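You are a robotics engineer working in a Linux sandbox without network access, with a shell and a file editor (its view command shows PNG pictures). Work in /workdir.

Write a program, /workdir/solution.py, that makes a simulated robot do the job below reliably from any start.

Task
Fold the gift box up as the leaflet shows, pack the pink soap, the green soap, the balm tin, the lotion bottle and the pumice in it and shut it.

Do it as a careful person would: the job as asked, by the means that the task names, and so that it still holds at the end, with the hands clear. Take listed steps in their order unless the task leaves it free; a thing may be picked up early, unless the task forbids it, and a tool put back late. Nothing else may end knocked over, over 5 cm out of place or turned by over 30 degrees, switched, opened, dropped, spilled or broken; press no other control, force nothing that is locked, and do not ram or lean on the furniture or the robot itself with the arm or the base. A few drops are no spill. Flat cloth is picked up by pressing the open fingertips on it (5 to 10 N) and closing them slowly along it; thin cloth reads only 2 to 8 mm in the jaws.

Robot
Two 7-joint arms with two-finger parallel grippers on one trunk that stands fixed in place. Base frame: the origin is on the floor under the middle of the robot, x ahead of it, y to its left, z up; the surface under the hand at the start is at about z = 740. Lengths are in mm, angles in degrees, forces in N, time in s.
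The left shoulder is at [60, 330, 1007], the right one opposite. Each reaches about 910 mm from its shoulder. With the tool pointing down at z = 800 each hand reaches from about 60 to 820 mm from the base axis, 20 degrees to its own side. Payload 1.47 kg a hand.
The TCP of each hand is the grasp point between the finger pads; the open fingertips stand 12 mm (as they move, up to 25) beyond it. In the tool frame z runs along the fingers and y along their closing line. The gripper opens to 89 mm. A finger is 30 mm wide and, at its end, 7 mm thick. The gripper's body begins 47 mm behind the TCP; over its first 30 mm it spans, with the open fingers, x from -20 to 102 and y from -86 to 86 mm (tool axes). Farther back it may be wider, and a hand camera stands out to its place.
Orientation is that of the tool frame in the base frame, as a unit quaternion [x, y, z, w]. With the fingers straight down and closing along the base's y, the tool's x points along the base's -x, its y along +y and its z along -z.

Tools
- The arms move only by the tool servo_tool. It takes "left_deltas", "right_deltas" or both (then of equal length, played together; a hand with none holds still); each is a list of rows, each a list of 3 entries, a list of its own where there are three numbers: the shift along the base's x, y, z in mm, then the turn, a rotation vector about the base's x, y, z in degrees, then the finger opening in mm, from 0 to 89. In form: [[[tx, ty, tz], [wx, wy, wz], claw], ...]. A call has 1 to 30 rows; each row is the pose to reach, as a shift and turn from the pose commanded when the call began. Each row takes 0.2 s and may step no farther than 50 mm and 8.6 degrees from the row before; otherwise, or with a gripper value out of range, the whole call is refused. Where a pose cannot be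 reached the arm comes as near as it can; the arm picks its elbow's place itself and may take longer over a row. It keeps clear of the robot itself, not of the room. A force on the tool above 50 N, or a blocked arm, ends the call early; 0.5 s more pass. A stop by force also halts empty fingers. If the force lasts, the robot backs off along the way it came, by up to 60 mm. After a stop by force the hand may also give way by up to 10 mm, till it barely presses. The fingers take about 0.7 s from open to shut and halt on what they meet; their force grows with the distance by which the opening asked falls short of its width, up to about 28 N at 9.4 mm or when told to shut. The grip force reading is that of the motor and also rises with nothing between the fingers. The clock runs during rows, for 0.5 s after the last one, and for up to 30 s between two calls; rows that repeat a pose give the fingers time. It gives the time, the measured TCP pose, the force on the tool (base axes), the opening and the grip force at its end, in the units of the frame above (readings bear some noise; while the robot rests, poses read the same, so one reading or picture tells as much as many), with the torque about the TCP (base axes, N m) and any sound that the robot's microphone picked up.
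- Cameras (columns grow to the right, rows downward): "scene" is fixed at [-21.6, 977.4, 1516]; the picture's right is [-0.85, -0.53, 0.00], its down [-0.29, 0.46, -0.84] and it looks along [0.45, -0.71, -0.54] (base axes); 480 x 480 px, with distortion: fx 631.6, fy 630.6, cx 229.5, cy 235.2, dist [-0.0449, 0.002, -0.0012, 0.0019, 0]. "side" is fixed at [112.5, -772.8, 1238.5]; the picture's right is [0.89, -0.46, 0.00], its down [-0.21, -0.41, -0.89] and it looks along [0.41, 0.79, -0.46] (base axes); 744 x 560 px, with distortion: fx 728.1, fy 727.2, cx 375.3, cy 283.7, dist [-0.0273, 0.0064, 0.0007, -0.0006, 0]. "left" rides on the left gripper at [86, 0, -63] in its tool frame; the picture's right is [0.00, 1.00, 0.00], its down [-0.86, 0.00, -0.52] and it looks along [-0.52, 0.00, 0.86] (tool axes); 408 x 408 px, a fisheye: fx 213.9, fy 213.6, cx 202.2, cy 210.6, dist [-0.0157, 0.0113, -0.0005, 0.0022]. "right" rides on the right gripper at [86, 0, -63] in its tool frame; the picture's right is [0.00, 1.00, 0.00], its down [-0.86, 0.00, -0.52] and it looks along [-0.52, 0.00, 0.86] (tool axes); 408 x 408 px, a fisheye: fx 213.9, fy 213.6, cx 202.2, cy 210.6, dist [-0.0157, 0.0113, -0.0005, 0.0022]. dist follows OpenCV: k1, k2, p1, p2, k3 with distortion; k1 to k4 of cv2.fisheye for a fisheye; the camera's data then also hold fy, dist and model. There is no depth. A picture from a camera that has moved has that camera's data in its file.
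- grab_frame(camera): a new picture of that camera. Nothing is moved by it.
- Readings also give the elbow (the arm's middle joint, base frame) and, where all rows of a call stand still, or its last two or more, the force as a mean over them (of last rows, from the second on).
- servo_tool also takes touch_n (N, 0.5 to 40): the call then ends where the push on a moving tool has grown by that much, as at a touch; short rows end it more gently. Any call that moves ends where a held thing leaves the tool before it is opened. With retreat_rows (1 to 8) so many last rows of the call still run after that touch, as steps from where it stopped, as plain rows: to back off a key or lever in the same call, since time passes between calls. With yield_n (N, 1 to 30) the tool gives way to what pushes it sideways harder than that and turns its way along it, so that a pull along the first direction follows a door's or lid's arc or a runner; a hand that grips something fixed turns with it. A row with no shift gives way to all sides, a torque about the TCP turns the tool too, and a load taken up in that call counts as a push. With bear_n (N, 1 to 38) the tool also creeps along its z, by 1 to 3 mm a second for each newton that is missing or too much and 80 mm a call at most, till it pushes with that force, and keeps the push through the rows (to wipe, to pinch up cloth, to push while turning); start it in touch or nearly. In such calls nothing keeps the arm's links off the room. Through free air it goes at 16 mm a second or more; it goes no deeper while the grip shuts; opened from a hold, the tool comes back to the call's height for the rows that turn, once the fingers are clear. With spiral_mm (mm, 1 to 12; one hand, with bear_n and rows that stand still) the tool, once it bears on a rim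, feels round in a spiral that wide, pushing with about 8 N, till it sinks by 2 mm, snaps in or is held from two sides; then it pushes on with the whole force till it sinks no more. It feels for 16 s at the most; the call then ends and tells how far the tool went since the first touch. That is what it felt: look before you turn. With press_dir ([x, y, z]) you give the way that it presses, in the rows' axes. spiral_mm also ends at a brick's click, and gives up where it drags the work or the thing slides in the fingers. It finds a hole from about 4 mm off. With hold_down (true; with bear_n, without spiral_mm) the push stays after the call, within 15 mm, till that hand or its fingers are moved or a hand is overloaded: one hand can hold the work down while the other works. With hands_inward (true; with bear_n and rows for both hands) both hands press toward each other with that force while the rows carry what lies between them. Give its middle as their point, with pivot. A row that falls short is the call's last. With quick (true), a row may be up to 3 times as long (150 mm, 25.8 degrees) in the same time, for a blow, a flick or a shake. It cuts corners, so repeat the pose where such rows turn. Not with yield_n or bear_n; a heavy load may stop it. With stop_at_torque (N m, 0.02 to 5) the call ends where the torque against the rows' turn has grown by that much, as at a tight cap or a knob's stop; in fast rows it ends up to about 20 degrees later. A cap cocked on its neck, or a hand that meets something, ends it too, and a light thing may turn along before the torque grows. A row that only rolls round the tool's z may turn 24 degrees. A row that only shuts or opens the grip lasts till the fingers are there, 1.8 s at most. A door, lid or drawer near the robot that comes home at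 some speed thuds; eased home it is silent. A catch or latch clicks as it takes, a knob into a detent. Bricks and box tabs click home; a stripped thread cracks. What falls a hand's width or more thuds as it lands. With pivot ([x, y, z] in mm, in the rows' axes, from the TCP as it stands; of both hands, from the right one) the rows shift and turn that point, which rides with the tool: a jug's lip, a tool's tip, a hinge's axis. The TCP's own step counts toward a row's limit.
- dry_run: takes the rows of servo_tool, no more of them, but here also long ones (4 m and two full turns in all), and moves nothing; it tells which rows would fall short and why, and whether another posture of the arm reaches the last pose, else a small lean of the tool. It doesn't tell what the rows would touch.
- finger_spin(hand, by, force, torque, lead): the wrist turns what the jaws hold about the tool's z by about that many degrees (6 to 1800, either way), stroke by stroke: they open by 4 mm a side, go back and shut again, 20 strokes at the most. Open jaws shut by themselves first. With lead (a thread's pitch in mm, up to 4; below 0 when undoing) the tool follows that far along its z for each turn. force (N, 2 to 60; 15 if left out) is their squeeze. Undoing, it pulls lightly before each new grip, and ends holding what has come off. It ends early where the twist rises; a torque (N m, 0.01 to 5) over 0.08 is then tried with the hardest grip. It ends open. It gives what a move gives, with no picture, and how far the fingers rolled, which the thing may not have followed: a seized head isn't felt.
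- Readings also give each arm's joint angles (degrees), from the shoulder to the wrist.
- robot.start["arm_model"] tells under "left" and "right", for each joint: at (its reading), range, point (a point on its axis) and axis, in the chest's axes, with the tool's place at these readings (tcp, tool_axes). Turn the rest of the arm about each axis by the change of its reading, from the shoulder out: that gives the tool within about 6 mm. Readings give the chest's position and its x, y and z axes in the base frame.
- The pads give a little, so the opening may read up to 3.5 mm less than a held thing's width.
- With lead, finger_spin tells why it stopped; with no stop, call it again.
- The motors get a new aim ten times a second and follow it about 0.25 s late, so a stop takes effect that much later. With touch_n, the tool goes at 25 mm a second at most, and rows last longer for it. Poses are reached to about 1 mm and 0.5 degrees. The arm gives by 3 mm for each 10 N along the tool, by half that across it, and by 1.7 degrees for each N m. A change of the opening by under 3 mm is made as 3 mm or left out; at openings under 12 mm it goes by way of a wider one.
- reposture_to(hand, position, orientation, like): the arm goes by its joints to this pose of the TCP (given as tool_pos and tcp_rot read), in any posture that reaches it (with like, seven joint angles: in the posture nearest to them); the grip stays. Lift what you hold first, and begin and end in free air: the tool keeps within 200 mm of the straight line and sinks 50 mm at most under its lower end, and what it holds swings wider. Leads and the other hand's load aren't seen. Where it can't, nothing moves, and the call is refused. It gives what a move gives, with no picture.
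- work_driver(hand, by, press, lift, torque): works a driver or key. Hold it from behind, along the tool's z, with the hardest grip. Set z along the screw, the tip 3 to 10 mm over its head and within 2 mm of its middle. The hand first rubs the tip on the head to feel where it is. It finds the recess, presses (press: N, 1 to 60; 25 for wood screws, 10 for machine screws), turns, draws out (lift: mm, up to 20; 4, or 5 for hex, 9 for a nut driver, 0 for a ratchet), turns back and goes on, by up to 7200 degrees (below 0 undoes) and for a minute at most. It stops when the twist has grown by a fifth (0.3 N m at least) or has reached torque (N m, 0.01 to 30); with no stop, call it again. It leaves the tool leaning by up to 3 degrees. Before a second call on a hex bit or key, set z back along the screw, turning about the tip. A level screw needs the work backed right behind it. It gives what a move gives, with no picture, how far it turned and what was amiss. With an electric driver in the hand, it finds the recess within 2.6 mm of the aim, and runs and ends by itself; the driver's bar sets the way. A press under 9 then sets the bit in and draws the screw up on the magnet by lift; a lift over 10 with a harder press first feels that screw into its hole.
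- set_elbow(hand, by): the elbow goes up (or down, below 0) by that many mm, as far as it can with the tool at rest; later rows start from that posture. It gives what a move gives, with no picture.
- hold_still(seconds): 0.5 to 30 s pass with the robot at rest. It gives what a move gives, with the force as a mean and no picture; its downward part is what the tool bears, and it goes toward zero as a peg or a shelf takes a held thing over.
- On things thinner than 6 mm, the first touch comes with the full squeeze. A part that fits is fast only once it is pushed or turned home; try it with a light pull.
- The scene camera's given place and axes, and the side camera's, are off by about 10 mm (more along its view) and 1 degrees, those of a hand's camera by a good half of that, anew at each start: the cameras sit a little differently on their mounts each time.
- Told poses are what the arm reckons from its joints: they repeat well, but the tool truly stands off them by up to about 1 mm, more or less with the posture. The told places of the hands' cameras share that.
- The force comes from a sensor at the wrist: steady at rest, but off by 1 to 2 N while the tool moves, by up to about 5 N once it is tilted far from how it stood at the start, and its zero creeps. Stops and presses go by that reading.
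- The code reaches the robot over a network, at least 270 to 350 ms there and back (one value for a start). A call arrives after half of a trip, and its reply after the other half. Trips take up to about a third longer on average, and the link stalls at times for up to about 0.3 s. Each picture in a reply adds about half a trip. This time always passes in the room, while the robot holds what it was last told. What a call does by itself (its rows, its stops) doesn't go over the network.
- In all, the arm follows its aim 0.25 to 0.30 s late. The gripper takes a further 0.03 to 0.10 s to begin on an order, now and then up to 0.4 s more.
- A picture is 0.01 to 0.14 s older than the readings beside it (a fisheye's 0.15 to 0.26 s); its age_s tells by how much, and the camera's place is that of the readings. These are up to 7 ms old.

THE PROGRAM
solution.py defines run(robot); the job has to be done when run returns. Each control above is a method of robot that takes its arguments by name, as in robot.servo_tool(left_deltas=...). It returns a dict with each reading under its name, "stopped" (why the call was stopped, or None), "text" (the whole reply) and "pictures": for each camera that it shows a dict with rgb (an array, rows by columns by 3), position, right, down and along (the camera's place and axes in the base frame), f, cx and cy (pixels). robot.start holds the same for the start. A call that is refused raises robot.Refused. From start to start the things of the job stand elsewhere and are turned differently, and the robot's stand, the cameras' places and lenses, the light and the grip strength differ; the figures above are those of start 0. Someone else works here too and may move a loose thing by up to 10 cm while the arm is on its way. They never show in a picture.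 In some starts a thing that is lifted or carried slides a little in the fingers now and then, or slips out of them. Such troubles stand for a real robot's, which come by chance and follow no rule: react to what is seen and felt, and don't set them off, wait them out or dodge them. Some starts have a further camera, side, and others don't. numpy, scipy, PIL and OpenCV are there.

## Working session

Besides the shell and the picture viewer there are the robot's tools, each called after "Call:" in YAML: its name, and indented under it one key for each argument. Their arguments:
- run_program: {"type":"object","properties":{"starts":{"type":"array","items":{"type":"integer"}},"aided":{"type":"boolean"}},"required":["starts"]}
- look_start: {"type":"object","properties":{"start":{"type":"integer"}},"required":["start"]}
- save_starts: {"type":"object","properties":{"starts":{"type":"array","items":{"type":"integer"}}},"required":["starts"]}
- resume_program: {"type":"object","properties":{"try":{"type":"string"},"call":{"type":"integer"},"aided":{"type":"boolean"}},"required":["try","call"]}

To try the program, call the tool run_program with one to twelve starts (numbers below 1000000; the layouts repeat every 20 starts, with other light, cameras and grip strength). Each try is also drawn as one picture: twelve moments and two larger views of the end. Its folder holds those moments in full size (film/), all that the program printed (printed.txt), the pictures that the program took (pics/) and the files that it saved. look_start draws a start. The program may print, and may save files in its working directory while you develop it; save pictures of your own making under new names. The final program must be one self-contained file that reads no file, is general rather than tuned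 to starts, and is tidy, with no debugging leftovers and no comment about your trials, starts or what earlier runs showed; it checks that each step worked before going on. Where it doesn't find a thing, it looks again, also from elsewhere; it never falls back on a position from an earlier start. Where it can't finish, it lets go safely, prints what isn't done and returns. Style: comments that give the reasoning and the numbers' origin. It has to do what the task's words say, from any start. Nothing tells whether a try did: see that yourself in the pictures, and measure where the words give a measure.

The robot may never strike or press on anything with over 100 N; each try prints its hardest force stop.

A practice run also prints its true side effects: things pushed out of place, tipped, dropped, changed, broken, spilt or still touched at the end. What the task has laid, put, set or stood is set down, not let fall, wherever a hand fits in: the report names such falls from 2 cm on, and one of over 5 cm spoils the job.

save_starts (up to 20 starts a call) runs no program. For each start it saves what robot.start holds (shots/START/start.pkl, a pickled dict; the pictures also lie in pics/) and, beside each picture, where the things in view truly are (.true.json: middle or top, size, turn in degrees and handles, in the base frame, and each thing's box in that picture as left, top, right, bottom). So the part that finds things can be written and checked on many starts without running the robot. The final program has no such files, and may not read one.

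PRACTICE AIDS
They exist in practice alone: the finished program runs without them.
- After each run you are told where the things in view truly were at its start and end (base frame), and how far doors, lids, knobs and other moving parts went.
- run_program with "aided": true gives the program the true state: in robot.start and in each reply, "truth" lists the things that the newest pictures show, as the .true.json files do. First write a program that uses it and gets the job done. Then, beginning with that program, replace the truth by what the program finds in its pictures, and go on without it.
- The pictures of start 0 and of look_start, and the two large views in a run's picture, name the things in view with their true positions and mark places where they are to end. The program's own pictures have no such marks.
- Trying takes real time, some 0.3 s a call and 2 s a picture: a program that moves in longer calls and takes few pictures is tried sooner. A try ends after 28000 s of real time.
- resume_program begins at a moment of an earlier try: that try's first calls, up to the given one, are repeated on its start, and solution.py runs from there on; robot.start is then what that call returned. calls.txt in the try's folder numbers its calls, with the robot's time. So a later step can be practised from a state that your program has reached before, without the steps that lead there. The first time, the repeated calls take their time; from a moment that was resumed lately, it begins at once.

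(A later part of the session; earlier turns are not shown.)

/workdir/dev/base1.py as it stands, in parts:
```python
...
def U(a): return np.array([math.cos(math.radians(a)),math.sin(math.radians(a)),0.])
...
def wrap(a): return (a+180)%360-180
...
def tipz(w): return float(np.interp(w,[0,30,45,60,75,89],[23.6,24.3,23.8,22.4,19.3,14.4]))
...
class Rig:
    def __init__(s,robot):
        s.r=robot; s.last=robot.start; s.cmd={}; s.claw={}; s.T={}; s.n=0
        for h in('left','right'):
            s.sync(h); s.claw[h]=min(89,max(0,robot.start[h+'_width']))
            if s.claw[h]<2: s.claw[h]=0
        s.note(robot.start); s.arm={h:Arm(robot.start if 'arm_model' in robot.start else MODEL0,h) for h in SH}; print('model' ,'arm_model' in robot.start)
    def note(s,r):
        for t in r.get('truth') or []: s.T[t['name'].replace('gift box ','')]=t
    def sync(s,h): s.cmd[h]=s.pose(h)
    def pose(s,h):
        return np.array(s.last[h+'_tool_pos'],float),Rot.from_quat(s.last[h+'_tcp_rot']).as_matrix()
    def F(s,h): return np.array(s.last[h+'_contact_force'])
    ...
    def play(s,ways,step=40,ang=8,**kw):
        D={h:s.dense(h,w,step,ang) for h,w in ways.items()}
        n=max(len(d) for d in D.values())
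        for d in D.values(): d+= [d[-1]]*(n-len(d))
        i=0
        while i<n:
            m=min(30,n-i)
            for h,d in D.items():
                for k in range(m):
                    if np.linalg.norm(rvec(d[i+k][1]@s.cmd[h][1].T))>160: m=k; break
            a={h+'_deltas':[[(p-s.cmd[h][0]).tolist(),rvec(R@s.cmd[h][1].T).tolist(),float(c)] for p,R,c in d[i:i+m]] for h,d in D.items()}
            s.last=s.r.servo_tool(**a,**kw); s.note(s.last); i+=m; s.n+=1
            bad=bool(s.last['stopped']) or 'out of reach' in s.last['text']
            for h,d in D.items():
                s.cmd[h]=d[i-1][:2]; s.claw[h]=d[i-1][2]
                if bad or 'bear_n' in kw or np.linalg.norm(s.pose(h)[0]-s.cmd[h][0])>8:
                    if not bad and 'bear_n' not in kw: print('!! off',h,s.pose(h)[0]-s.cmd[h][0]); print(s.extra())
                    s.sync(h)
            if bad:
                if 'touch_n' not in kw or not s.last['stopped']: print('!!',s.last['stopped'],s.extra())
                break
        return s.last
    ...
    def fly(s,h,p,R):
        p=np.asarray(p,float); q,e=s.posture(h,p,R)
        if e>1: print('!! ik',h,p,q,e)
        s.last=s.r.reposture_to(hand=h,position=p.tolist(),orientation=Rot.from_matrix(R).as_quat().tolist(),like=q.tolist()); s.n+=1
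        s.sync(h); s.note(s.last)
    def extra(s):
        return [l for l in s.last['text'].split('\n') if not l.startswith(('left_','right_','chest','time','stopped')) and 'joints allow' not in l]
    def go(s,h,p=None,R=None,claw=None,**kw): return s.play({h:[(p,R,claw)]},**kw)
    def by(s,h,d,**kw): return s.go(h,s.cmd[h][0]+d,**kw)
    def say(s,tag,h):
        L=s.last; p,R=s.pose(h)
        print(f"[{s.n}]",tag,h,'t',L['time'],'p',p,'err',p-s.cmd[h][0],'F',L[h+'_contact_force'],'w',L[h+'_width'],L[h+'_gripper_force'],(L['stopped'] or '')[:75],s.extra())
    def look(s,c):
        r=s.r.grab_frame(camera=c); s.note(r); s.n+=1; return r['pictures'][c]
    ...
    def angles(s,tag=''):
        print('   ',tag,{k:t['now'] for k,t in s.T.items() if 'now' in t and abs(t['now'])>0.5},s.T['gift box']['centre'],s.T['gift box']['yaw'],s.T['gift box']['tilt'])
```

Call:
resume_program:
  try: "005_start0"
  call: 17
  aided: true

```text
start 0: the program ran to its end; ended at 54 s after 12 calls; force stops 0; side effects: gift box is still touched; gift box right side is still touched; picture: runs/007_start0/film.png
truly, at the start (base frame, mm): gift box middle [453.0, 130.0, 741.0], turned -54.0 degrees; pink soap middle [478.0, -309.0, 759.0], turned -30.0 degrees; gift box inside top [454.0, 131.0, 743.0], turned -54.0 degrees; green soap middle [622.0, -300.0, 759.0], turned -30.0 degrees; balm tin middle [579.0, -373.0, 758.0], turned -30.0 degrees; lotion bottle middle [522.0, -242.0, 759.0], turned -30.0 degrees; pumice middle [566.0, -176.0, 759.0], turned -30.0 degrees; gift box right side middle [525.0, 33.0, 741.0], turned to 0.0 degrees (shut 90.0, open 0.0); gift box front wall middle [374.0, 72.0, 741.0], turned to -0.0 degrees (shut 90.0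, open 0.0); gift box right front ear middle [444.0, -26.0, 741.0], turned to -0.0 degrees (shut 90.0, open 0.0); gift box wall top middle [352.0, 55.0, 741.0], turned to -0.0 degrees (shut 90.0, open 0.0); gift box inner wall middle [330.0, 39.0, 741.0], turned to -0.0 degrees (shut 90.0, open 0.0); gift box back wall middle [532.0, 188.0, 741.0], turned to -0.0 degrees (shut 90.0, open 0.0); gift box right back ear middle [603.0, 91.0, 741.0], turned to 0.0 degrees (shut 90.0, open 0.0); gift box left side middle [381.0, 227.0, 741.0], turned to 0.0 degrees (shut 90.0, open 0.0); gift box left front ear middle [301.0, 168.0, 741.0], turned to -0.0 degrees (shut 90.0, open 0.0)
truly, at the end (base frame, mm): gift box middle [454.0, 131.0, 741.0], turned -53.0 degrees; pink soap middle [478.0, -309.0, 759.0], turned -30.0 degrees; gift box inside top [455.0, 132.0, 743.0], turned -53.0 degrees; green soap middle [622.0, -300.0, 759.0], turned -30.0 degrees; balm tin middle [579.0, -373.0, 758.0], turned -30.0 degrees; lotion bottle middle [522.0, -242.0, 759.0], turned -30.0 degrees; pumice middle [566.0, -176.0, 759.0], turned -30.0 degrees; gift box right side middle [522.0, 38.0, 757.0], turned to 40.5 degrees (shut 90.0, open 0.0); gift box left side middle [382.0, 228.0, 741.0], turned to 0.1 degrees (shut 90.0, open 0.0); gift box right back ear middle [601.0, 97.0, 757.0], turned to 0.0 degrees (shut 90.0, open 0.0); gift box front wall middle [375.0, 72.0, 742.0], turned to 0.0 degrees (shut 90.0, open 0.0); gift box right front ear middle [442.0, -21.0, 757.0], turned to 0.0 degrees (shut 90.0, open 0.0); gift box back wall middle [533.0, 189.0, 741.0], turned to 0.1 degrees (shut 90.0, open 0.0); gift box left back ear middle [460.0, 286.0, 741.0], turned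 to 0.1 degrees (shut 90.0, open 0.0); gift box left front ear middle [302.0, 168.0, 742.0], turned to 0.0 degrees (shut 90.0, open 0.0); gift box wall top middle [353.0, 56.0, 742.0], turned to -0.0 degrees (shut 90.0, open 0.0)
truly, parts that move: gift box right side turns from 90 (shut) to 0 (open) degrees: 0 at the start, 0 to 40.5 on the way, 40.5 at the end; gift box front wall turns from 90 (shut) to 0 (open) degrees: -0 at the start, -0 to -0 on the way, 0 at the end; gift box right front ear turns from 90 (shut) to 0 (open) degrees: -0 at the start, -0 to -0 on the way, 0 at the end; gift box wall top turns from 90 (shut) to 0 (open) degrees: -0 at the start, -0 to -0 on the way, -0 at the end; gift box inner wall turns from 90 (shut) to 0 (open) degrees: -0 at the start, -0 to -0 on the way, -0 at the end; gift box back wall turns from 90 (shut) to 0 (open) degrees: -0 at the start, -0 to 0.1 on the way, 0.1 at the end; gift box right back ear turns from 90 (shut) to 0 (open) degrees: 0 at the start, 0 to 0 on the way, 0 at the end; gift box left side turns from 90 (shut) to 0 (open) degrees: 0 at the start, 0 to 0.1 on the way, 0.1 at the end
model True
[4] side table tip 150.6 0.0 cmd 150.0 -1.0 F -0.4 2.6 ang 0.0 Fperp -2.60 corner 144.3 0.0 tilt 0.3 []
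[5] side push tip 144.3 0.1 cmd 136.3 -1.0 F 8.8 2.1 ang 0.0 Fperp -2.10 corner 144.3 0.0 tilt 0.8 []
[6] side 4 tip 144.2 2.2 cmd 136.2 3.3 F 9.1 -0.7 ang 2.8 Fperp 1.14 corner 144.3 2.3 tilt 0.8 []
[7] side 8 tip 143.8 5.0 cmd 135.9 6.7 F 8.9 -1.1 ang 6.2 Fperp 2.06 corner 144.2 5.2 tilt 0.8 []
[8] side 12 tip 143.5 8.5 cmd 135.4 9.9 F 8.7 -1.8 ang 10.1 Fperp 3.29 corner 143.8 8.4 tilt 0.8 []
!! off right [ 4.6 -6.7 -1.9]
[]
[9] side 18 tip 142.8 12.7 cmd 142.5 12.9 F 8.9 -2.2 ang 15.2 Fperp 4.47 corner 143.0 12.6 tilt 0.9 []
[10] side 25 tip 138.3 23.1 cmd 132.6 20.2 F 14.3 3.1 ang 28.8 Fperp 4.18 corner 139.0 23.2 tilt 1.2 []
[11] side 35 tip 133.4 31.0 cmd 129.1 27.4 F 13.0 5.0 ang 39.7 Fperp 4.45 corner 134.1 30.8 tilt 1.1 []
     {'right side': 40.3} [454.0, 131.0, 741.0] -53.0 0
```

```bash
cd /workdir/dev; python3 - <<'E'
t=open('base1.py').read()
a=t.index("                if bad or 'bear_n' in kw or"); b=t.index("            if bad:\n")
t=t[:a]+"                if bad or 'bear_n' in kw: s.sync(h)\n"+t[b:]
t=t.replace("print('model' ,'arm_model' in robot.start)","pass").replace("s.T={}; s.n=0","s.T={}; s.n=0")
t=t.replace("            bad=bool(","            if s.extra(): print('   ~',s.n,s.extra())\n            bad=bool(")
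t=t.replace(",(L['stopped'] or '')[:75],s.extra())",",(L['stopped'] or '')[:40])")
open('base1.py','w').write(t)
E
cat > prim.py <<'E'
TABLE=740.
def sind(a): return math.sin(math.radians(a))
def cosd(a): return math.cos(math.radians(a))
class Box:
    def __init__(s,c,yaw): s.c=np.array([c[0],c[1],TABLE]); s.yaw=yaw; s.X=U(yaw); s.Y=U(yaw+90)
    def at(s,x,y,z=0): return s.c+x*s.X+y*s.Y+z*Z
    def dir(s,a): return U(s.yaw+a)
    def local(s,p): d=np.asarray(p)-s.c; return np.array([d@s.X,d@s.Y,d[2]])
    def ori(s,az,lean=0,toward=0): return ori(s.yaw+az,lean,s.yaw+toward)
def truebox(g):
    t=g.T['gift box']; yaw=t['yaw']
    a=[math.degrees(math.atan2(v['axis'][1],v['axis'][0])) for k,v in g.T.items() if k=='front wall']
    return Box(t['centre'],yaw)
TIP=23.6
def tcp(tip,R,w=0): return np.asarray(tip)-R[:,2]*tipz(w)
def tip(g,h):
    p,R=g.pose(h); return p+R[:,2]*tipz(g.claw[h])
SIDE={'left':-1,'right':1}
def travel(g,h,t,R,w=0,z=130):
    """up, over and down to the fingertip place t"""
    p0,R0=g.cmd[h]; p=tcp(t,R,w); zs=TABLE+z+TIP
    g.play({h:[(np.r_[p0[:2],max(p0[2],zs)],R0,None),(np.r_[p[:2],max(p[2],zs)],R,w),(p,R,w)]})
def slide(g,b,goal,h='left',at=(0,50)):
    d=wrap(goal.yaw-b.yaw); az=-d/2
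    R=ori(az)
    travel(g,h,b.at(*at,12),R,80)
    g.by(h,-Z*16,touch_n=3,step=3); g.say('touch',h)
    g.by(h,-Z*3); g.say('press',h)
    p=g.cmd[h][0]; q=goal.at(*at); q[2]=p[2]
    g.go(h,q,ori(az+d),step=15,ang=4); g.say('slid',h)
    g.by(h,Z*40); g.angles()
def hold(g,h,b,x,y,az,lean,toward,force=20,z=130):
    R=b.ori(az,lean,toward)
    travel(g,h,b.at(x,y,16),R,0,z)
    g.by(h,-Z*20,touch_n=3,step=3)
    g.play({h:[(None,None,None)]*4},bear_n=force,hold_down=True,press_dir=[0,0,-1]); g.say('hold',h)
def release(g,h,up=100):
    g.sync(h); g.by(h,Z*up)
def press_to(g,h,target,n,tries=2,tol=0.7):
    """go on along n until the measured fingertip is at target"""
    for i in range(tries):
        e=(target-tip(g,h))@n
        if abs(e)<tol: break
        g.by(h,n*e,step=4)
def raise_edge(g,h,b,hinge,out,L,push,to=55,az=None,half=15.):
    n=b.dir(out); R=b.ori(out if az is None else az); H=b.at(*hinge)
    P=lambda r,z:tcp(H+n*(r+half)+Z*z,R)
    travel(g,h,H+n*(L+half+7)+Z*9,R)
    r=g.by(h,-Z*13,touch_n=2.5,step=2.5); z0=tip(g,h)[2]-TABLE
    g.say(f'table {z0:.1f}',h)
    g.play({h:[(P(L+5,z0-0.8),R,0),(P(L-push,z0-0.8),R,0)]},step=2.5); g.say(f'edge {(tip(g,h)-H)@n-half:.1f}',h)
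    way=[]
    for t in np.arange(3,to+1,3):
        k=push*(1-0.35*t/55)
        way.append((P(L*cosd(t)-k,L*sind(t)+min(t/15,1)*0.5),R,0))
    g.play({h:way}); g.say('arc',h); g.angles()
    return P
def fold_flap(g,h,b,hinge,out,L,push,final,az=None):
    P=raise_edge(g,h,b,hinge,out,L,push,az=az); n=b.dir(out); H=b.at(*hinge)
    zt=L*0.72
    way=[(P(L*0.9,L*0.72),None,0),(P(L*0.9,L*0.4),None,0),(P(L*0.7,L*0.42),None,0),(P(L*0.42,L*0.62),None,0),(P(L*0.1,zt),None,0)]
    r=(zt-1.3)*cosd(final)/sind(final)+1.3/sind(final)
    way.append((P(r-2,zt),None,0))
    g.play({h:way},step=5); g.say(f'over {(tip(g,h)-H)@n-15:.1f} want {r:.1f}',h); g.angles()
    press_to(g,h,H+n*(r+15),n); g.say(f'over {(tip(g,h)-H)@n-15:.1f} z {tip(g,h)[2]-TABLE:.1f}',h); g.angles()
    g.by(h,n*30,step=8); g.angles('let go')
def fold_ear(g,h,b,sx,sy,final):
    H=b.at(sx*96.5,-69.6 if sy<0 else 72,12); R=b.ori(0 if sx>0 else 180)
    def P(a,gap=0):
        d=-sx*sind(a)*b.X+sy*cosd(a)*b.Y; n=sx*cosd(a)*b.X+sy*sind(a)*b.Y
        return H+d*36+n*(16+gap)
    travel(g,h,P(0,12),R,z=65)
    g.play({h:[(tcp(P(a),R),R,0) for a in np.arange(0,final+1,final/14)]}); g.say('ear',h); g.angles()
    n=sx*cosd(final)*b.X+sy*sind(final)*b.Y
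    press_to(g,h,P(final),n); g.angles()
    g.by(h,n*20,step=8); g.angles('let go')
E
cat > e3.py <<'E'
def run(robot):
    g=Rig(robot); b=truebox(g)
    g.fly('right',[380,-250,950],ori(-90))
    g.fly('left',[450,200,950],ori(0))
    slide(g,b,Box((420,210),-90))
    b=truebox(g)
    hold(g,'left',b,-40,0,180,25,180)
    g.look('side'); b=truebox(g)
    fold_flap(g,'right',b,(96.5,0),0,47.8,11,105)
    for s in (2,8,20):
        g.note(robot.hold_still(seconds=s)); g.n+=1; g.angles(s)
    travel(g,'right',b.at(200,0,130),b.ori(0))
    release(g,'left'); travel(g,'left',b.at(-170,0,130),b.ori(180))
    hold(g,'right',b,40,0,0,25,0)
    g.look('side'); b=truebox(g)
    fold_flap(g,'left',b,(-96.5,0),180,47.8,11,110)
    g.look('side');g.angles()
    fold_ear(g,'left',b,-1,-1,105)
    fold_ear(g,'left',b,-1,1,105)
    g.look('side');g.angles()
E
cat base1.py arm.py prim.py e3.py > ../solution.py
```

```text
(no output)
```

Call:
run_program:
  starts: [0]
  aided: true

```text
start 0: the program ran to its end; ended at 130 s after 45 calls; force stops 0; side effects: gift box is still touched; picture: runs/008_start0/film.png
truly, at the start (base frame, mm): gift box middle [453.0, 130.0, 741.0], turned -54.0 degrees; pink soap middle [478.0, -309.0, 759.0], turned -30.0 degrees; gift box inside top [454.0, 131.0, 743.0], turned -54.0 degrees; green soap middle [622.0, -300.0, 759.0], turned -30.0 degrees; balm tin middle [579.0, -373.0, 758.0], turned -30.0 degrees; lotion bottle middle [522.0, -242.0, 759.0], turned -30.0 degrees; pumice middle [566.0, -176.0, 759.0], turned -30.0 degrees; gift box right side middle [525.0, 33.0, 741.0], turned to 0.0 degrees (shut 90.0, open 0.0); gift box front wall middle [374.0, 72.0, 741.0], turned to -0.0 degrees (shut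 90.0, open 0.0); gift box right front ear middle [444.0, -26.0, 741.0], turned to -0.0 degrees (shut 90.0, open 0.0); gift box wall top middle [352.0, 55.0, 741.0], turned to -0.0 degrees (shut 90.0, open 0.0); gift box inner wall middle [330.0, 39.0, 741.0], turned to -0.0 degrees (shut 90.0, open 0.0); gift box back wall middle [532.0, 188.0, 741.0], turned to -0.0 degrees (shut 90.0, open 0.0); gift box right back ear middle [603.0, 91.0, 741.0], turned to 0.0 degrees (shut 90.0, open 0.0); gift box left side middle [381.0, 227.0, 741.0], turned to 0.0 degrees (shut 90.0, open 0.0); gift box left front ear middle [301.0, 168.0, 741.0], turned to -0.0 degrees (shut 90.0, open 0.0)
truly, at the end (base frame, mm): gift box middle [443.0, 157.0, 741.0], turned -56.0 degrees; pink soap middle [478.0, -309.0, 759.0], turned -30.0 degrees; gift box inside top [445.0, 158.0, 743.0], turned -56.0 degrees; green soap middle [622.0, -300.0, 759.0], turned -30.0 degrees; balm tin middle [579.0, -373.0, 758.0], turned -30.0 degrees; lotion bottle middle [522.0, -242.0, 759.0], turned -30.0 degrees; pumice middle [566.0, -176.0, 759.0], turned -30.0 degrees; gift box right side middle [506.0, 65.0, 760.0], turned to 50.2 degrees (shut 90.0, open 0.0); gift box left back ear middle [458.0, 310.0, 753.0], turned to -1.6 degrees (shut 90.0, open 0.0); gift box back wall middle [525.0, 213.0, 741.0], turned to 0.1 degrees (shut 90.0, open 0.0); gift box front wall middle [362.0, 102.0, 742.0], turned to 0.0 degrees (shut 90.0, open 0.0); gift box left side middle [377.0, 255.0, 753.0], turned to 29.3 degrees (shut 90.0, open 0.0); gift box right front ear middle [424.0, 9.0, 760.0], turned to -0.0 degrees (shut 90.0, open 0.0); gift box lid middle [601.0, 265.0, 742.0], turned to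 -0.1 degrees (shut 90.0, open 0.0); gift box right back ear middle [587.0, 120.0, 760.0], turned to 0.1 degrees (shut 90.0, open 0.0); gift box left lid wing middle [542.0, 358.0, 742.0], turned to 0.0 degrees (shut 90.0, open 0.0)
truly, parts that move: gift box right side turns from 90 (shut) to 0 (open) degrees: 0 at the start, 0 to 106.6 on the way, 50.2 at the end; gift box front wall turns from 90 (shut) to 0 (open) degrees: -0 at the start, -0 to -0 on the way, 0 at the end; gift box right front ear turns from 90 (shut) to 0 (open) degrees: -0 at the start, -0 to -0 on the way, -0 at the end; gift box wall top turns from 90 (shut) to 0 (open) degrees: -0 at the start, -0 to -0 on the way, -0 at the end; gift box inner wall turns from 90 (shut) to 0 (open) degrees: -0 at the start, -0 to -0 on the way, -0 at the end; gift box back wall turns from 90 (shut) to 0 (open) degrees: -0 at the start, -0 to 0.2 on the way, 0.1 at the end; gift box right back ear turns from 90 (shut) to 0 (open) degrees: 0 at the start, 0 to 0.1 on the way, 0.1 at the end; gift box left side turns from 90 (shut) to 0 (open) degrees: 0 at the start, 0 to 106.2 on the way, 29.3 at the end
.4] w 0.0 21.7 
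     {'right side': 106.6} [435.0, 160.0, 741.0] -57.0 0
[18] over -6.8 z 48.5 right t 45.9 p [492.   70.4 812.1] err [ 0.9  3.9 14.1] F [-6.6, -5.8, 22.4] w 0.0 21.6 
     {'right side': 95.8} [435.0, 160.0, 741.0] -57.0 0
    let go {'right side': 50.6} [435.0, 160.0, 741.0] -57.0 0
    2 {'right side': 50.3} [435.0, 160.0, 741.0] -57.0 0
    8 {'right side': 50.2} [435.0, 160.0, 741.0] -57.0 0
    20 {'right side': 49.9} [435.0, 160.0, 741.0] -57.0 0
[28] hold right t 91.2 p [462.  117.3 770.4] err [0. 0. 0.] F [-5.0, -6.6, 19.9] w 0.0 21.7 
[31] table 0.8 left t 95.1 p [343.7 298.3 764.4] err [0. 0. 0.] F [0.0, 0.0, 0.1] w 0.0 23.0 stopped in row 3 (left hand): the force 
[32] edge 43.7 left t 97.8 p [351.7 290.8 764.5] err [-3.5  5.4  0.9] F [-8.2, 13.9, 7.8] w 0.0 21.9 
[33] arc left t 102.2 p [361.2 274.9 802.7] err [-2.7  2.9 -0.1] F [-7.0, 5.9, 4.7] w 0.0 21.9 
     {'right side': 50.3, 'left side': 51.7} [441.0, 158.0, 741.0] -56.0 0
[34] over -22.0 want -10.7 left t 107.6 p [388.4 237.6 811. ] err [ 6.2 -6.3 13. ] F [-5.4, -8.7, 27.5] w 0.0 22.1 
     {'right side': 50.3, 'left side': 106.2} [444.0, 155.0, 741.0] -56.0 0
[36] over -11.0 z 48.9 left t 110.1 p [382.7 247.  812.5] err [ 5.8 -4.9 14.5] F [-10.0, -6.0, 33.4] w 0.0 22.2 
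     {'right side': 50.3, 'left side': 93.5} [444.0, 155.0, 741.0] -56.0 0
    let go {'right side': 50.3, 'left side': 44.0} [444.0, 156.0, 741.0] -56.0 0
     {'right side': 50.3, 'left side': 44.0} [444.0, 156.0, 741.0] -56.0 0
[40] ear left t 119.6 p [341.6 168.4 774.8] err [ 0.5  0.4 -0.8] F [-0.1, -0.2, -0.1] w 0.0 22.5 
     {'right side': 50.2, 'left side': 30.2, 'left front ear': -1.6} [444.0, 157.0, 741.0] -56.0 0
     {'right side': 50.2, 'left side': 30.2, 'left front ear': -1.6} [444.0, 157.0, 741.0] -56.0 0
    let go {'right side': 50.2, 'left side': 30.2, 'left front ear': -1.6} [444.0, 157.0, 741.0] -56.0 0
[43] ear left t 127.7 p [470.5 252.4 775. ] err [ 0.3  0.5 -0.6] F [0.0, 0.0, 0.1] w 0.0 22.8 
     {'right side': 50.2, 'left side': 29.3, 'left front ear': -1.6, 'left back ear': -1.6} [443.0, 157.0, 741.0] -56.0 0
     {'right side': 50.2, 'left side': 29.3, 'left front ear': -1.6, 'left back ear': -1.6} [443.0, 157.0, 741.0] -56.0 0
    let go {'right side': 50.2, 'left side': 29.3, 'left front ear': -1.6, 'left back ear': -1.6} [443.0, 157.0, 741.0] -56.0 0
     {'right side': 50.2, 'left side': 29.3, 'left front ear': -1.6, 'left back ear': -1.6} [443.0, 157.0, 741.0] -56.0 0
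```

```bash
cd /workdir/runs; cat $(ls -d */ | tail -1)printed.txt | head -40
```

```text
[4] touch left t 11.2 p [493.4 159.  758.7] err [0. 0. 0.] F [-0.1, -0.1, 1.0] w 80.0 0.4 stopped in row 6 (left hand): the force 
[5] press left t 12.3 p [493.5 158.6 758.3] err [ 0.1 -0.4  2.6] F [-1.6, -0.3, 5.9] w 80.8 2.4 
[6] slid left t 14.9 p [471.3 208.7 758.2] err [ 1.3 -1.3  2.5] F [1.3, -2.2, 5.2] w 80.8 3.0 
     {} [434.0, 158.0, 741.0] -58.0 0
[10] hold left t 25.0 p [407.  200.6 770.8] err [0. 0. 0.] F [-7.0, 1.5, 19.6] w 0.0 21.9 
[13] table 0.2 right t 31.0 p [522.4  16.5 763.8] err [0. 0. 0.] F [0.7, -0.5, 0.3] w 0.0 23.2 stopped in row 6 (right hand): the force
[14] edge 47.2 right t 33.6 p [518.   23.7 763.9] err [ 5.4 -8.5  0.9] F [4.9, -11.7, 3.7] w 0.0 22.2 
[15] arc right t 38.1 p [507.6  40.5 803.7] err [ 3.5 -5.2  0.9] F [3.2, -7.1, 3.4] w 0.0 22.3 
     {'right side': 55.5} [434.0, 158.0, 741.0] -58.0 0
[16] over -15.8 want -7.5 right t 43.4 p [486.8  77.8 810.5] err [-1.2  6.3 12.5] F [-6.0, -2.2, 19.4] w 0.0 21.7 
     {'right side': 106.6} [435.0, 160.0, 741.0] -57.0 0
[18] over -6.8 z 48.5 right t 45.9 p [492.   70.4 812.1] err [ 0.9  3.9 14.1] F [-6.6, -5.8, 22.4] w 0.0 21.6 
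     {'right side': 95.8} [435.0, 160.0, 741.0] -57.0 0
    let go {'right side': 50.6} [435.0, 160.0, 741.0] -57.0 0
    2 {'right side': 50.3} [435.0, 160.0, 741.0] -57.0 0
    8 {'right side': 50.2} [435.0, 160.0, 741.0] -57.0 0
    20 {'right side': 49.9} [435.0, 160.0, 741.0] -57.0 0
[28] hold right t 91.2 p [462.  117.3 770.4] err [0. 0. 0.] F [-5.0, -6.6, 19.9] w 0.0 21.7 
[31] table 0.8 left t 95.1 p [343.7 298.3 764.4] err [0. 0. 0.] F [0.0, 0.0, 0.1] w 0.0 23.0 stopped in row 3 (left hand): the force 
[32] edge 43.7 left t 97.8 p [351.7 290.8 764.5] err [-3.5  5.4  0.9] F [-8.2, 13.9, 7.8] w 0.0 21.9 
[33] arc left t 102.2 p [361.2 274.9 802.7] err [-2.7  2.9 -0.1] F [-7.0, 5.9, 4.7] w 0.0 21.9 
     {'right side': 50.3, 'left side': 51.7} [441.0, 158.0, 741.0] -56.0 0
[34] over -22.0 want -10.7 left t 107.6 p [388.4 237.6 811. ] err [ 6.2 -6.3 13. ] F [-5.4, -8.7, 27.5] w 0.0 22.1 
     {'right side': 50.3, 'left side': 106.2} [444.0, 155.0, 741.0] -56.0 0
[36] over -11.0 z 48.9 left t 110.1 p [382.7 247.  812.5] err [ 5.8 -4.9 14.5] F [-10.0, -6.0, 33.4] w 0.0 22.2 
     {'right side': 50.3, 'left side': 93.5} [444.0, 155.0, 741.0] -56.0 0
    let go {'right side': 50.3, 'left side': 44.0} [444.0, 156.0, 741.0] -56.0 0
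     {'right side': 50.3, 'left side': 44.0} [444.0, 156.0, 741.0] -56.0 0
[40] ear left t 119.6 p [341.6 168.4 774.8] err [ 0.5  0.4 -0.8] F [-0.1, -0.2, -0.1] w 0.0 22.5 
     {'right side': 50.2, 'left side': 30.2, 'left front ear': -1.6} [444.0, 157.0, 741.0] -56.0 0
     {'right side': 50.2, 'left side': 30.2, 'left front ear': -1.6} [444.0, 157.0, 741.0] -56.0 0
    let go {'right side': 50.2, 'left side': 30.2, 'left front ear': -1.6} [444.0, 157.0, 741.0] -56.0 0
[43] ear left t 127.7 p [470.5 252.4 775. ] err [ 0.3  0.5 -0.6] F [0.0, 0.0, 0.1] w 0.0 22.8 
     {'right side': 50.2, 'left side': 29.3, 'left front ear': -1.6, 'left back ear': -1.6} [443.0, 157.0, 741.0] -56.0 0
     {'right side': 50.2, 'left side': 29.3, 'left front ear': -1.6, 'left back ear': -1.6} [443.0, 157.0, 741.0] -56.0 0
    let go {'right side': 50.2, 'left side': 29.3, 'left front ear': -1.6, 'left back ear': -1.6} [443.0, 157.0, 741.0] -56.0 0
     {'right side': 50.2, 'left side': 29.3, 'left front ear': -1.6, 'left back ear': -1.6} [443.0, 157.0, 741.0] -56.0 0
```

```bash
cd /workdir/dev; cat > e3.py <<'E'
def run(robot):
    g=Rig(robot); g.look('side'); b=truebox(g); h='right'
    n=b.X; H=b.at(96.5,0); R=b.ori(0)
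    P=lambda r,z:tcp(H+n*(r+15)+Z*z,R)
    g.by(h,n*35,step=8); g.angles('let go'); g.sync(h)
    g.go(h,P(56,8),R); F0=g.F(h)
    g.play({h:[(P(42,8),R,0),(P(33,17),R,0),(P(20,27),R,0)]},step=4)
    def log(tag):
        t=tip(g,h)-H; F=g.F(h)-F0
        print(f"[{g.n}] {tag} r {t@n-15:.1f} z {t[2]:.1f} cmd {(g.cmd[h][0]-H)@n-15:.1f} F {F@n:.1f} {F[2]:.1f}",g.T['right side']['now'])
    log('a')
    for r in (10,-2,-10,-16,-22,-28,-34):
        g.go(h,P(r,33),step=5); log('push')
        g.go(h,P(r+36,33),step=8); log('free')
        if g.T['right side']['now']>92: break
    g.note(robot.hold_still(seconds=10)); g.n+=1; log('later')
    g.look('side')
E
cat base1.py arm.py prim.py e3.py > ../solution.py
```

```text
(no output)
```

Call:
resume_program:
  try: "008_start0"
  call: 15
  aided: true

```text
start 0: the program ran to its end; ended at 87 s after 20 calls; force stops 0; side effects: gift box is still touched; picture: runs/009_start0/film.png
truly, at the start (base frame, mm): gift box middle [453.0, 130.0, 741.0], turned -54.0 degrees; pink soap middle [478.0, -309.0, 759.0], turned -30.0 degrees; gift box inside top [454.0, 131.0, 743.0], turned -54.0 degrees; green soap middle [622.0, -300.0, 759.0], turned -30.0 degrees; balm tin middle [579.0, -373.0, 758.0], turned -30.0 degrees; lotion bottle middle [522.0, -242.0, 759.0], turned -30.0 degrees; pumice middle [566.0, -176.0, 759.0], turned -30.0 degrees; gift box right side middle [525.0, 33.0, 741.0], turned to 0.0 degrees (shut 90.0, open 0.0); gift box front wall middle [374.0, 72.0, 741.0], turned to -0.0 degrees (shut 90.0, open 0.0); gift box right front ear middle [444.0, -26.0, 741.0], turned to -0.0 degrees (shut 90.0, open 0.0); gift box wall top middle [352.0, 55.0, 741.0], turned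 to -0.0 degrees (shut 90.0, open 0.0); gift box inner wall middle [330.0, 39.0, 741.0], turned to -0.0 degrees (shut 90.0, open 0.0); gift box back wall middle [532.0, 188.0, 741.0], turned to -0.0 degrees (shut 90.0, open 0.0); gift box right back ear middle [603.0, 91.0, 741.0], turned to 0.0 degrees (shut 90.0, open 0.0); gift box left side middle [381.0, 227.0, 741.0], turned to 0.0 degrees (shut 90.0, open 0.0); gift box left front ear middle [301.0, 168.0, 741.0], turned to -0.0 degrees (shut 90.0, open 0.0)
truly, at the end (base frame, mm): gift box middle [435.0, 158.0, 741.0], turned -58.0 degrees; pink soap middle [478.0, -309.0, 759.0], turned -30.0 degrees; gift box inside top [437.0, 159.0, 743.0], turned -58.0 degrees; green soap middle [622.0, -300.0, 759.0], turned -30.0 degrees; balm tin middle [579.0, -373.0, 758.0], turned -30.0 degrees; lotion bottle middle [522.0, -242.0, 759.0], turned -30.0 degrees; pumice middle [566.0, -176.0, 759.0], turned -30.0 degrees; gift box right side middle [497.0, 60.0, 756.0], turned to 35.7 degrees (shut 90.0, open 0.0); gift box left side middle [371.0, 261.0, 742.0], turned to 0.1 degrees (shut 90.0, open 0.0); gift box right back ear middle [579.0, 112.0, 756.0], turned to 0.1 degrees (shut 90.0, open 0.0); gift box right front ear middle [412.0, 7.0, 756.0], turned to -0.0 degrees (shut 90.0, open 0.0); gift box front wall middle [352.0, 106.0, 742.0], turned to 0.0 degrees (shut 90.0, open 0.0); gift box back wall middle [519.0, 210.0, 741.0], turned to 0.1 degrees (shut 90.0, open 0.0); gift box left back ear middle [454.0, 312.0, 742.0], turned to 0.1 degrees (shut 90.0, open 0.0); gift box left front ear middle [287.0, 208.0, 742.0], turned to -0.0 degrees (shut 90.0, open 0.0); gift box wall top middle [329.0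, 92.0, 742.0], turned to -0.0 degrees (shut 90.0, open 0.0)
truly, parts that move: gift box right side turns from 90 (shut) to 0 (open) degrees: 0 at the start, 0 to 74.7 on the way, 35.7 at the end; gift box front wall turns from 90 (shut) to 0 (open) degrees: -0 at the start, -0 to -0 on the way, 0 at the end; gift box right front ear turns from 90 (shut) to 0 (open) degrees: -0 at the start, -0 to -0 on the way, -0 at the end; gift box wall top turns from 90 (shut) to 0 (open) degrees: -0 at the start, -0 to -0 on the way, -0 at the end; gift box inner wall turns from 90 (shut) to 0 (open) degrees: -0 at the start, -0 to -0 on the way, -0 at the end; gift box back wall turns from 90 (shut) to 0 (open) degrees: -0 at the start, -0 to 0.1 on the way, 0.1 at the end; gift box right back ear turns from 90 (shut) to 0 (open) degrees: 0 at the start, 0 to 0.1 on the way, 0.1 at the end; gift box left side turns from 90 (shut) to 0 (open) degrees: 0 at the start, 0 to 0.1 on the way, 0.1 at the end
    let go {'right side': 25.4} [434.0, 158.0, 741.0] -58.0 0
[4] a r 25.2 z 28.9 cmd 20.0 F 6.3 3.6 58.9
[5] push r 13.3 z 34.0 cmd 10.0 F 3.9 0.7 74.7
[6] free r 45.6 z 33.6 cmd 46.0 F 0.1 0.1 35.8
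[7] push r -2.0 z 33.1 cmd -2.0 F 0.2 0.2 35.8
[8] free r 34.1 z 33.3 cmd 34.0 F 0.3 -0.1 35.8
[9] push r -9.8 z 33.1 cmd -10.0 F 0.2 0.5 35.8
[10] free r 25.9 z 33.3 cmd 26.0 F 0.1 0.1 35.8
[11] push r -16.0 z 33.2 cmd -16.0 F 0.1 0.4 35.8
[12] free r 20.2 z 33.6 cmd 20.0 F 0.0 0.3 35.8
[13] push r -22.2 z 33.3 cmd -22.0 F 0.2 0.0 35.8
[14] free r 14.3 z 33.8 cmd 14.0 F 0.3 0.3 35.8
[15] push r -28.2 z 33.9 cmd -28.0 F 0.3 0.2 35.8
[16] free r 8.9 z 33.2 cmd 8.0 F 0.2 -0.1 35.8
[17] push r -34.4 z 33.4 cmd -34.0 F 0.4 0.2 35.8
[18] free r 2.0 z 33.0 cmd 2.0 F 0.1 0.4 35.8
[19] later r 2.0 z 33.0 cmd 2.0 F 0.1 0.4 35.7
```

```bash
cd /workdir/dev; cat > e3.py <<'E'
def run(robot):
    g=Rig(robot); g.look('side'); b=truebox(g); h='right'
    n=b.X; H=b.at(96.5,0); R=b.ori(0)
    P=lambda r,z:tcp(H+n*(r+15)+Z*z,R)
    A=lambda t,r=34:P(r*cosd(t)+1.3*sind(t),1.3+r*sind(t)-1.3*cosd(t))
    g.by(h,n*35,step=8); g.sync(h)
    g.go(h,P(56,8),R); F0=g.F(h)
    g.play({h:[(P(42,8),R,0),(P(33,17),R,0),(A(55),R,0)]},step=4)
    def log(tag):
        t=tip(g,h)-H; F=g.F(h)-F0; a=g.T['right side']['now']
        print(f"[{g.n}] {tag} r {t@n-15:.1f} z {t[2]:.1f} cmd {(g.cmd[h][0]-H)@n-15:.1f} F {F@n:.1f} {F[2]:.1f} M {(F@n*(t[2]-1.3)-F[2]*(t@n-15))/1000:.3f}",a)
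    now=55
    def arc(t):
        nonlocal now
        g.play({h:[(A(a),R,0) for a in np.linspace(now,t,int(abs(t-now)/9)+2)[1:]]}); now=t
    for t,w in ((105,0),(105,15),(130,0),(150,0),(170,0),(185,0),(195,5)):
        arc(t); log(f'push {t}')
        if w: g.note(robot.hold_still(seconds=w)); g.n+=1; log('waited')
        arc(g.T['right side']['now']*0.5-12); log('free')
    g.note(robot.hold_still(seconds=15)); g.n+=1; log('later')
    g.look('side')
E
cat base1.py arm.py prim.py e3.py > ../solution.py
```

```text
(no output)
```

Call:
resume_program:
  try: "008_start0"
  call: 15
  aided: true

```text
start 0: the program ran to its end; ended at 126 s after 22 calls; force stops 0; side effects: gift box is still touched; picture: runs/010_start0/film.png
truly, at the start (base frame, mm): gift box middle [453.0, 130.0, 741.0], turned -54.0 degrees; pink soap middle [478.0, -309.0, 759.0], turned -30.0 degrees; gift box inside top [454.0, 131.0, 743.0], turned -54.0 degrees; green soap middle [622.0, -300.0, 759.0], turned -30.0 degrees; balm tin middle [579.0, -373.0, 758.0], turned -30.0 degrees; lotion bottle middle [522.0, -242.0, 759.0], turned -30.0 degrees; pumice middle [566.0, -176.0, 759.0], turned -30.0 degrees; gift box right side middle [525.0, 33.0, 741.0], turned to 0.0 degrees (shut 90.0, open 0.0); gift box front wall middle [374.0, 72.0, 741.0], turned to -0.0 degrees (shut 90.0, open 0.0); gift box right front ear middle [444.0, -26.0, 741.0], turned to -0.0 degrees (shut 90.0, open 0.0); gift box wall top middle [352.0, 55.0, 741.0], turned to -0.0 degrees (shut 90.0, open 0.0); gift box inner wall middle [330.0, 39.0, 741.0], turned to -0.0 degrees (shut 90.0, open 0.0); gift box back wall middle [532.0, 188.0, 741.0], turned to -0.0 degrees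 (shut 90.0, open 0.0); gift box right back ear middle [603.0, 91.0, 741.0], turned to 0.0 degrees (shut 90.0, open 0.0); gift box left side middle [381.0, 227.0, 741.0], turned to 0.0 degrees (shut 90.0, open 0.0); gift box left front ear middle [301.0, 168.0, 741.0], turned to -0.0 degrees (shut 90.0, open 0.0)
truly, at the end (base frame, mm): gift box middle [437.0, 160.0, 741.0], turned -57.0 degrees; pink soap middle [478.0, -309.0, 759.0], turned -30.0 degrees; gift box inside top [438.0, 161.0, 743.0], turned -57.0 degrees; green soap middle [622.0, -300.0, 759.0], turned -30.0 degrees; balm tin middle [579.0, -373.0, 758.0], turned -30.0 degrees; lotion bottle middle [522.0, -242.0, 759.0], turned -30.0 degrees; pumice middle [566.0, -176.0, 759.0], turned -30.0 degrees; gift box right side middle [488.0, 81.0, 766.0], turned to 96.0 degrees (shut 90.0, open 0.0); gift box left side middle [372.0, 261.0, 742.0], turned to 0.1 degrees (shut 90.0, open 0.0); gift box right front ear middle [422.0, 14.0, 768.0], turned to -44.5 degrees (shut 90.0, open 0.0); gift box right back ear middle [574.0, 113.0, 767.0], turned to -44.6 degrees (shut 90.0, open 0.0); gift box front wall middle [354.0, 107.0, 742.0], turned to 0.0 degrees (shut 90.0, open 0.0); gift box back wall middle [520.0, 213.0, 742.0], turned to 0.1 degrees (shut 90.0, open 0.0); gift box left back ear middle [454.0, 314.0, 742.0], turned to 0.1 degrees (shut 90.0, open 0.0); gift box left front ear middle [288.0, 207.0, 742.0], turned to -0.0 degrees (shut 90.0, open 0.0); gift box wall top middle [331.0, 92.0, 742.0], turned to -0.0 degrees (shut 90.0, open 0.0)
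truly, parts that move: gift box right side turns from 90 (shut) to 0 (open) degrees: 0 at the start, 0 to 161.7 on the way, 96 at the end; gift box front wall turns from 90 (shut) to 0 (open) degrees: -0 at the start, -0 to -0 on the way, 0 at the end; gift box right front ear turns from 90 (shut) to 0 (open) degrees: -0 at the start, -78.9 to -0 on the way, -44.5 at the end; gift box wall top turns from 90 (shut) to 0 (open) degrees: -0 at the start, -0 to -0 on the way, -0 at the end; gift box inner wall turns from 90 (shut) to 0 (open) degrees: -0 at the start, -0 to -0 on the way, -0 at the end; gift box back wall turns from 90 (shut) to 0 (open) degrees: -0 at the start, -0 to 0.2 on the way, 0.1 at the end; gift box right back ear turns from 90 (shut) to 0 (open) degrees: 0 at the start, -78.9 to 0.1 on the way, -44.6 at the end; gift box left side turns from 90 (shut) to 0 (open) degrees: 0 at the start, 0 to 0.1 on the way, 0.1 at the end
[5] push 105 r -4.4 z 36.1 cmd -7.5 F 4.0 3.0 M 0.151 98.5
[6] free r 27.8 z 21.5 cmd 27.9 F 0.8 0.3 M 0.008 55.3
[7] push 105 r -6.1 z 35.3 cmd -7.5 F 3.7 0.2 M 0.128 101.6
[8] waited r -6.1 z 35.3 cmd -7.5 F 3.7 0.2 M 0.128 102.0
[9] free r 27.6 z 21.6 cmd 27.2 F 0.3 0.7 M -0.014 59.6
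[10] push 130 r -19.7 z 30.2 cmd -20.9 F 3.1 2.7 M 0.143 126.4
[11] free r 21.9 z 27.3 cmd 22.3 F 0.1 0.0 M 0.002 65.7
[12] push 150 r -25.4 z 24.7 cmd -28.8 F 6.9 9.2 M 0.395 139.1
[13] free r 19.1 z 29.9 cmd 19.3 F 0.2 0.5 M -0.005 73.2
[14] push 170 r -28.5 z 21.1 cmd -33.3 F 11.1 22.2 M 0.853 146.6
[15] free r 17.2 z 30.7 cmd 17.5 F 0.2 0.3 M 0.002 80.5
[16] push 185 r -32.5 z 13.6 cmd -34.0 F 7.7 24.4 M 0.887 160.8
[17] free r 13.9 z 32.6 cmd 13.7 F -0.1 0.4 M -0.010 87.5
[18] push 195 r -32.7 z 12.8 cmd -33.2 F 8.4 33.7 M 1.199 161.7
[19] waited r -32.7 z 12.8 cmd -33.2 F 8.4 33.7 M 1.199 161.7
[20] free r 13.2 z 32.9 cmd 13.5 F 0.2 0.4 M 0.001 96.0
[21] later r 13.2 z 32.9 cmd 13.5 F 0.2 0.4 M 0.001 96.0
```

```bash
cd /workdir/dev; python3 - <<'E'
t=open('prim.py').read()
a=t.index("def fold_flap")
t=t[:a]+'''def wait(g,s):
    g.last=g.r.hold_still(seconds=s); g.note(g.last); g.n+=1
def arc(P,r,a,b,w=0):
    return [(P(r*cosd(t)+1.3*sind(t),1.3+r*sind(t)-1.3*cosd(t)),None,w) for t in np.linspace(a,b,int(abs(b-a)/9)+2)]
def overfold(g,h,b,hinge,out,L,final,hold_s=(),az=None,first=True):
    n=b.dir(out); R=b.ori(out if az is None else az); H=b.at(*hinge)
    P=lambda r,z:tcp(H+n*(r+15)+Z*z,R); r=0.72*L
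    way=[(P(L+6,L*0.8),R,0),(P(L+6,6),R,0),(P(L*0.85,7),R,0),(P(L*0.68,L*0.35),R,0)] if first else []
    g.play({h:way+arc(P,r,55 if first else 45,final)},step=10); g.say('over',h); g.angles()
    for s in hold_s: wait(g,s)
    g.play({h:arc(P,r,final,40)}); g.angles('let go')
def fold_ear(g,h,b,sx,sy,final):
    H=b.at(sx*96.5,-69.6 if sy<0 else 72,14); R=b.ori(0 if sx>0 else 180)
    def P(a,gap=0):
        d=-sx*sind(a)*b.X+sy*cosd(a)*b.Y; n=sx*cosd(a)*b.X+sy*sind(a)*b.Y
        return H+d*34+n*(15+gap)
    travel(g,h,P(0,30),R,z=75)
    g.play({h:[(tcp(P(a),R),R,0) for a in np.linspace(0,final,14)]},step=10); g.say('ear',h); g.angles()
    g.play({h:[(tcp(P(a),R),R,0) for a in np.linspace(final,50,8)]}); g.angles('let go')
'''
open('prim.py','w').write(t)
E
cat > e3.py <<'E'
def run(robot):
    g=Rig(robot); g.look('side'); b=truebox(g); h='right'
    overfold(g,h,b,(96.5,0),0,47.8,130)
    overfold(g,h,b,(96.5,0),0,47.8,130,first=False)
    overfold(g,h,b,(96.5,0),0,47.8,130,(30,),first=False)
    wait(g,10); g.angles('later')
    fold_ear(g,h,b,1,-1,145)
    fold_ear(g,h,b,1,1,145)
    travel(g,'right',b.at(200,0,130),b.ori(0))
    release(g,'left'); travel(g,'left',b.at(-170,0,130),b.ori(180))
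    hold(g,'right',b,10,0,0,15,0)
    g.look('side'); b=truebox(g); h='left'
    raise_edge(g,h,b,(-96.5,0),180,47.8,10)
    overfold(g,h,b,(-96.5,0),180,47.8,132,(5,))
    fold_ear(g,'left',b,-1,-1,155)
    fold_ear(g,'left',b,-1,1,155)
    travel(g,'left',b.at(-170,0,130),b.ori(180))
    g.look('side');g.angles()
E
cat base1.py arm.py prim.py e3.py > ../solution.py
```

```text
(no output)
```

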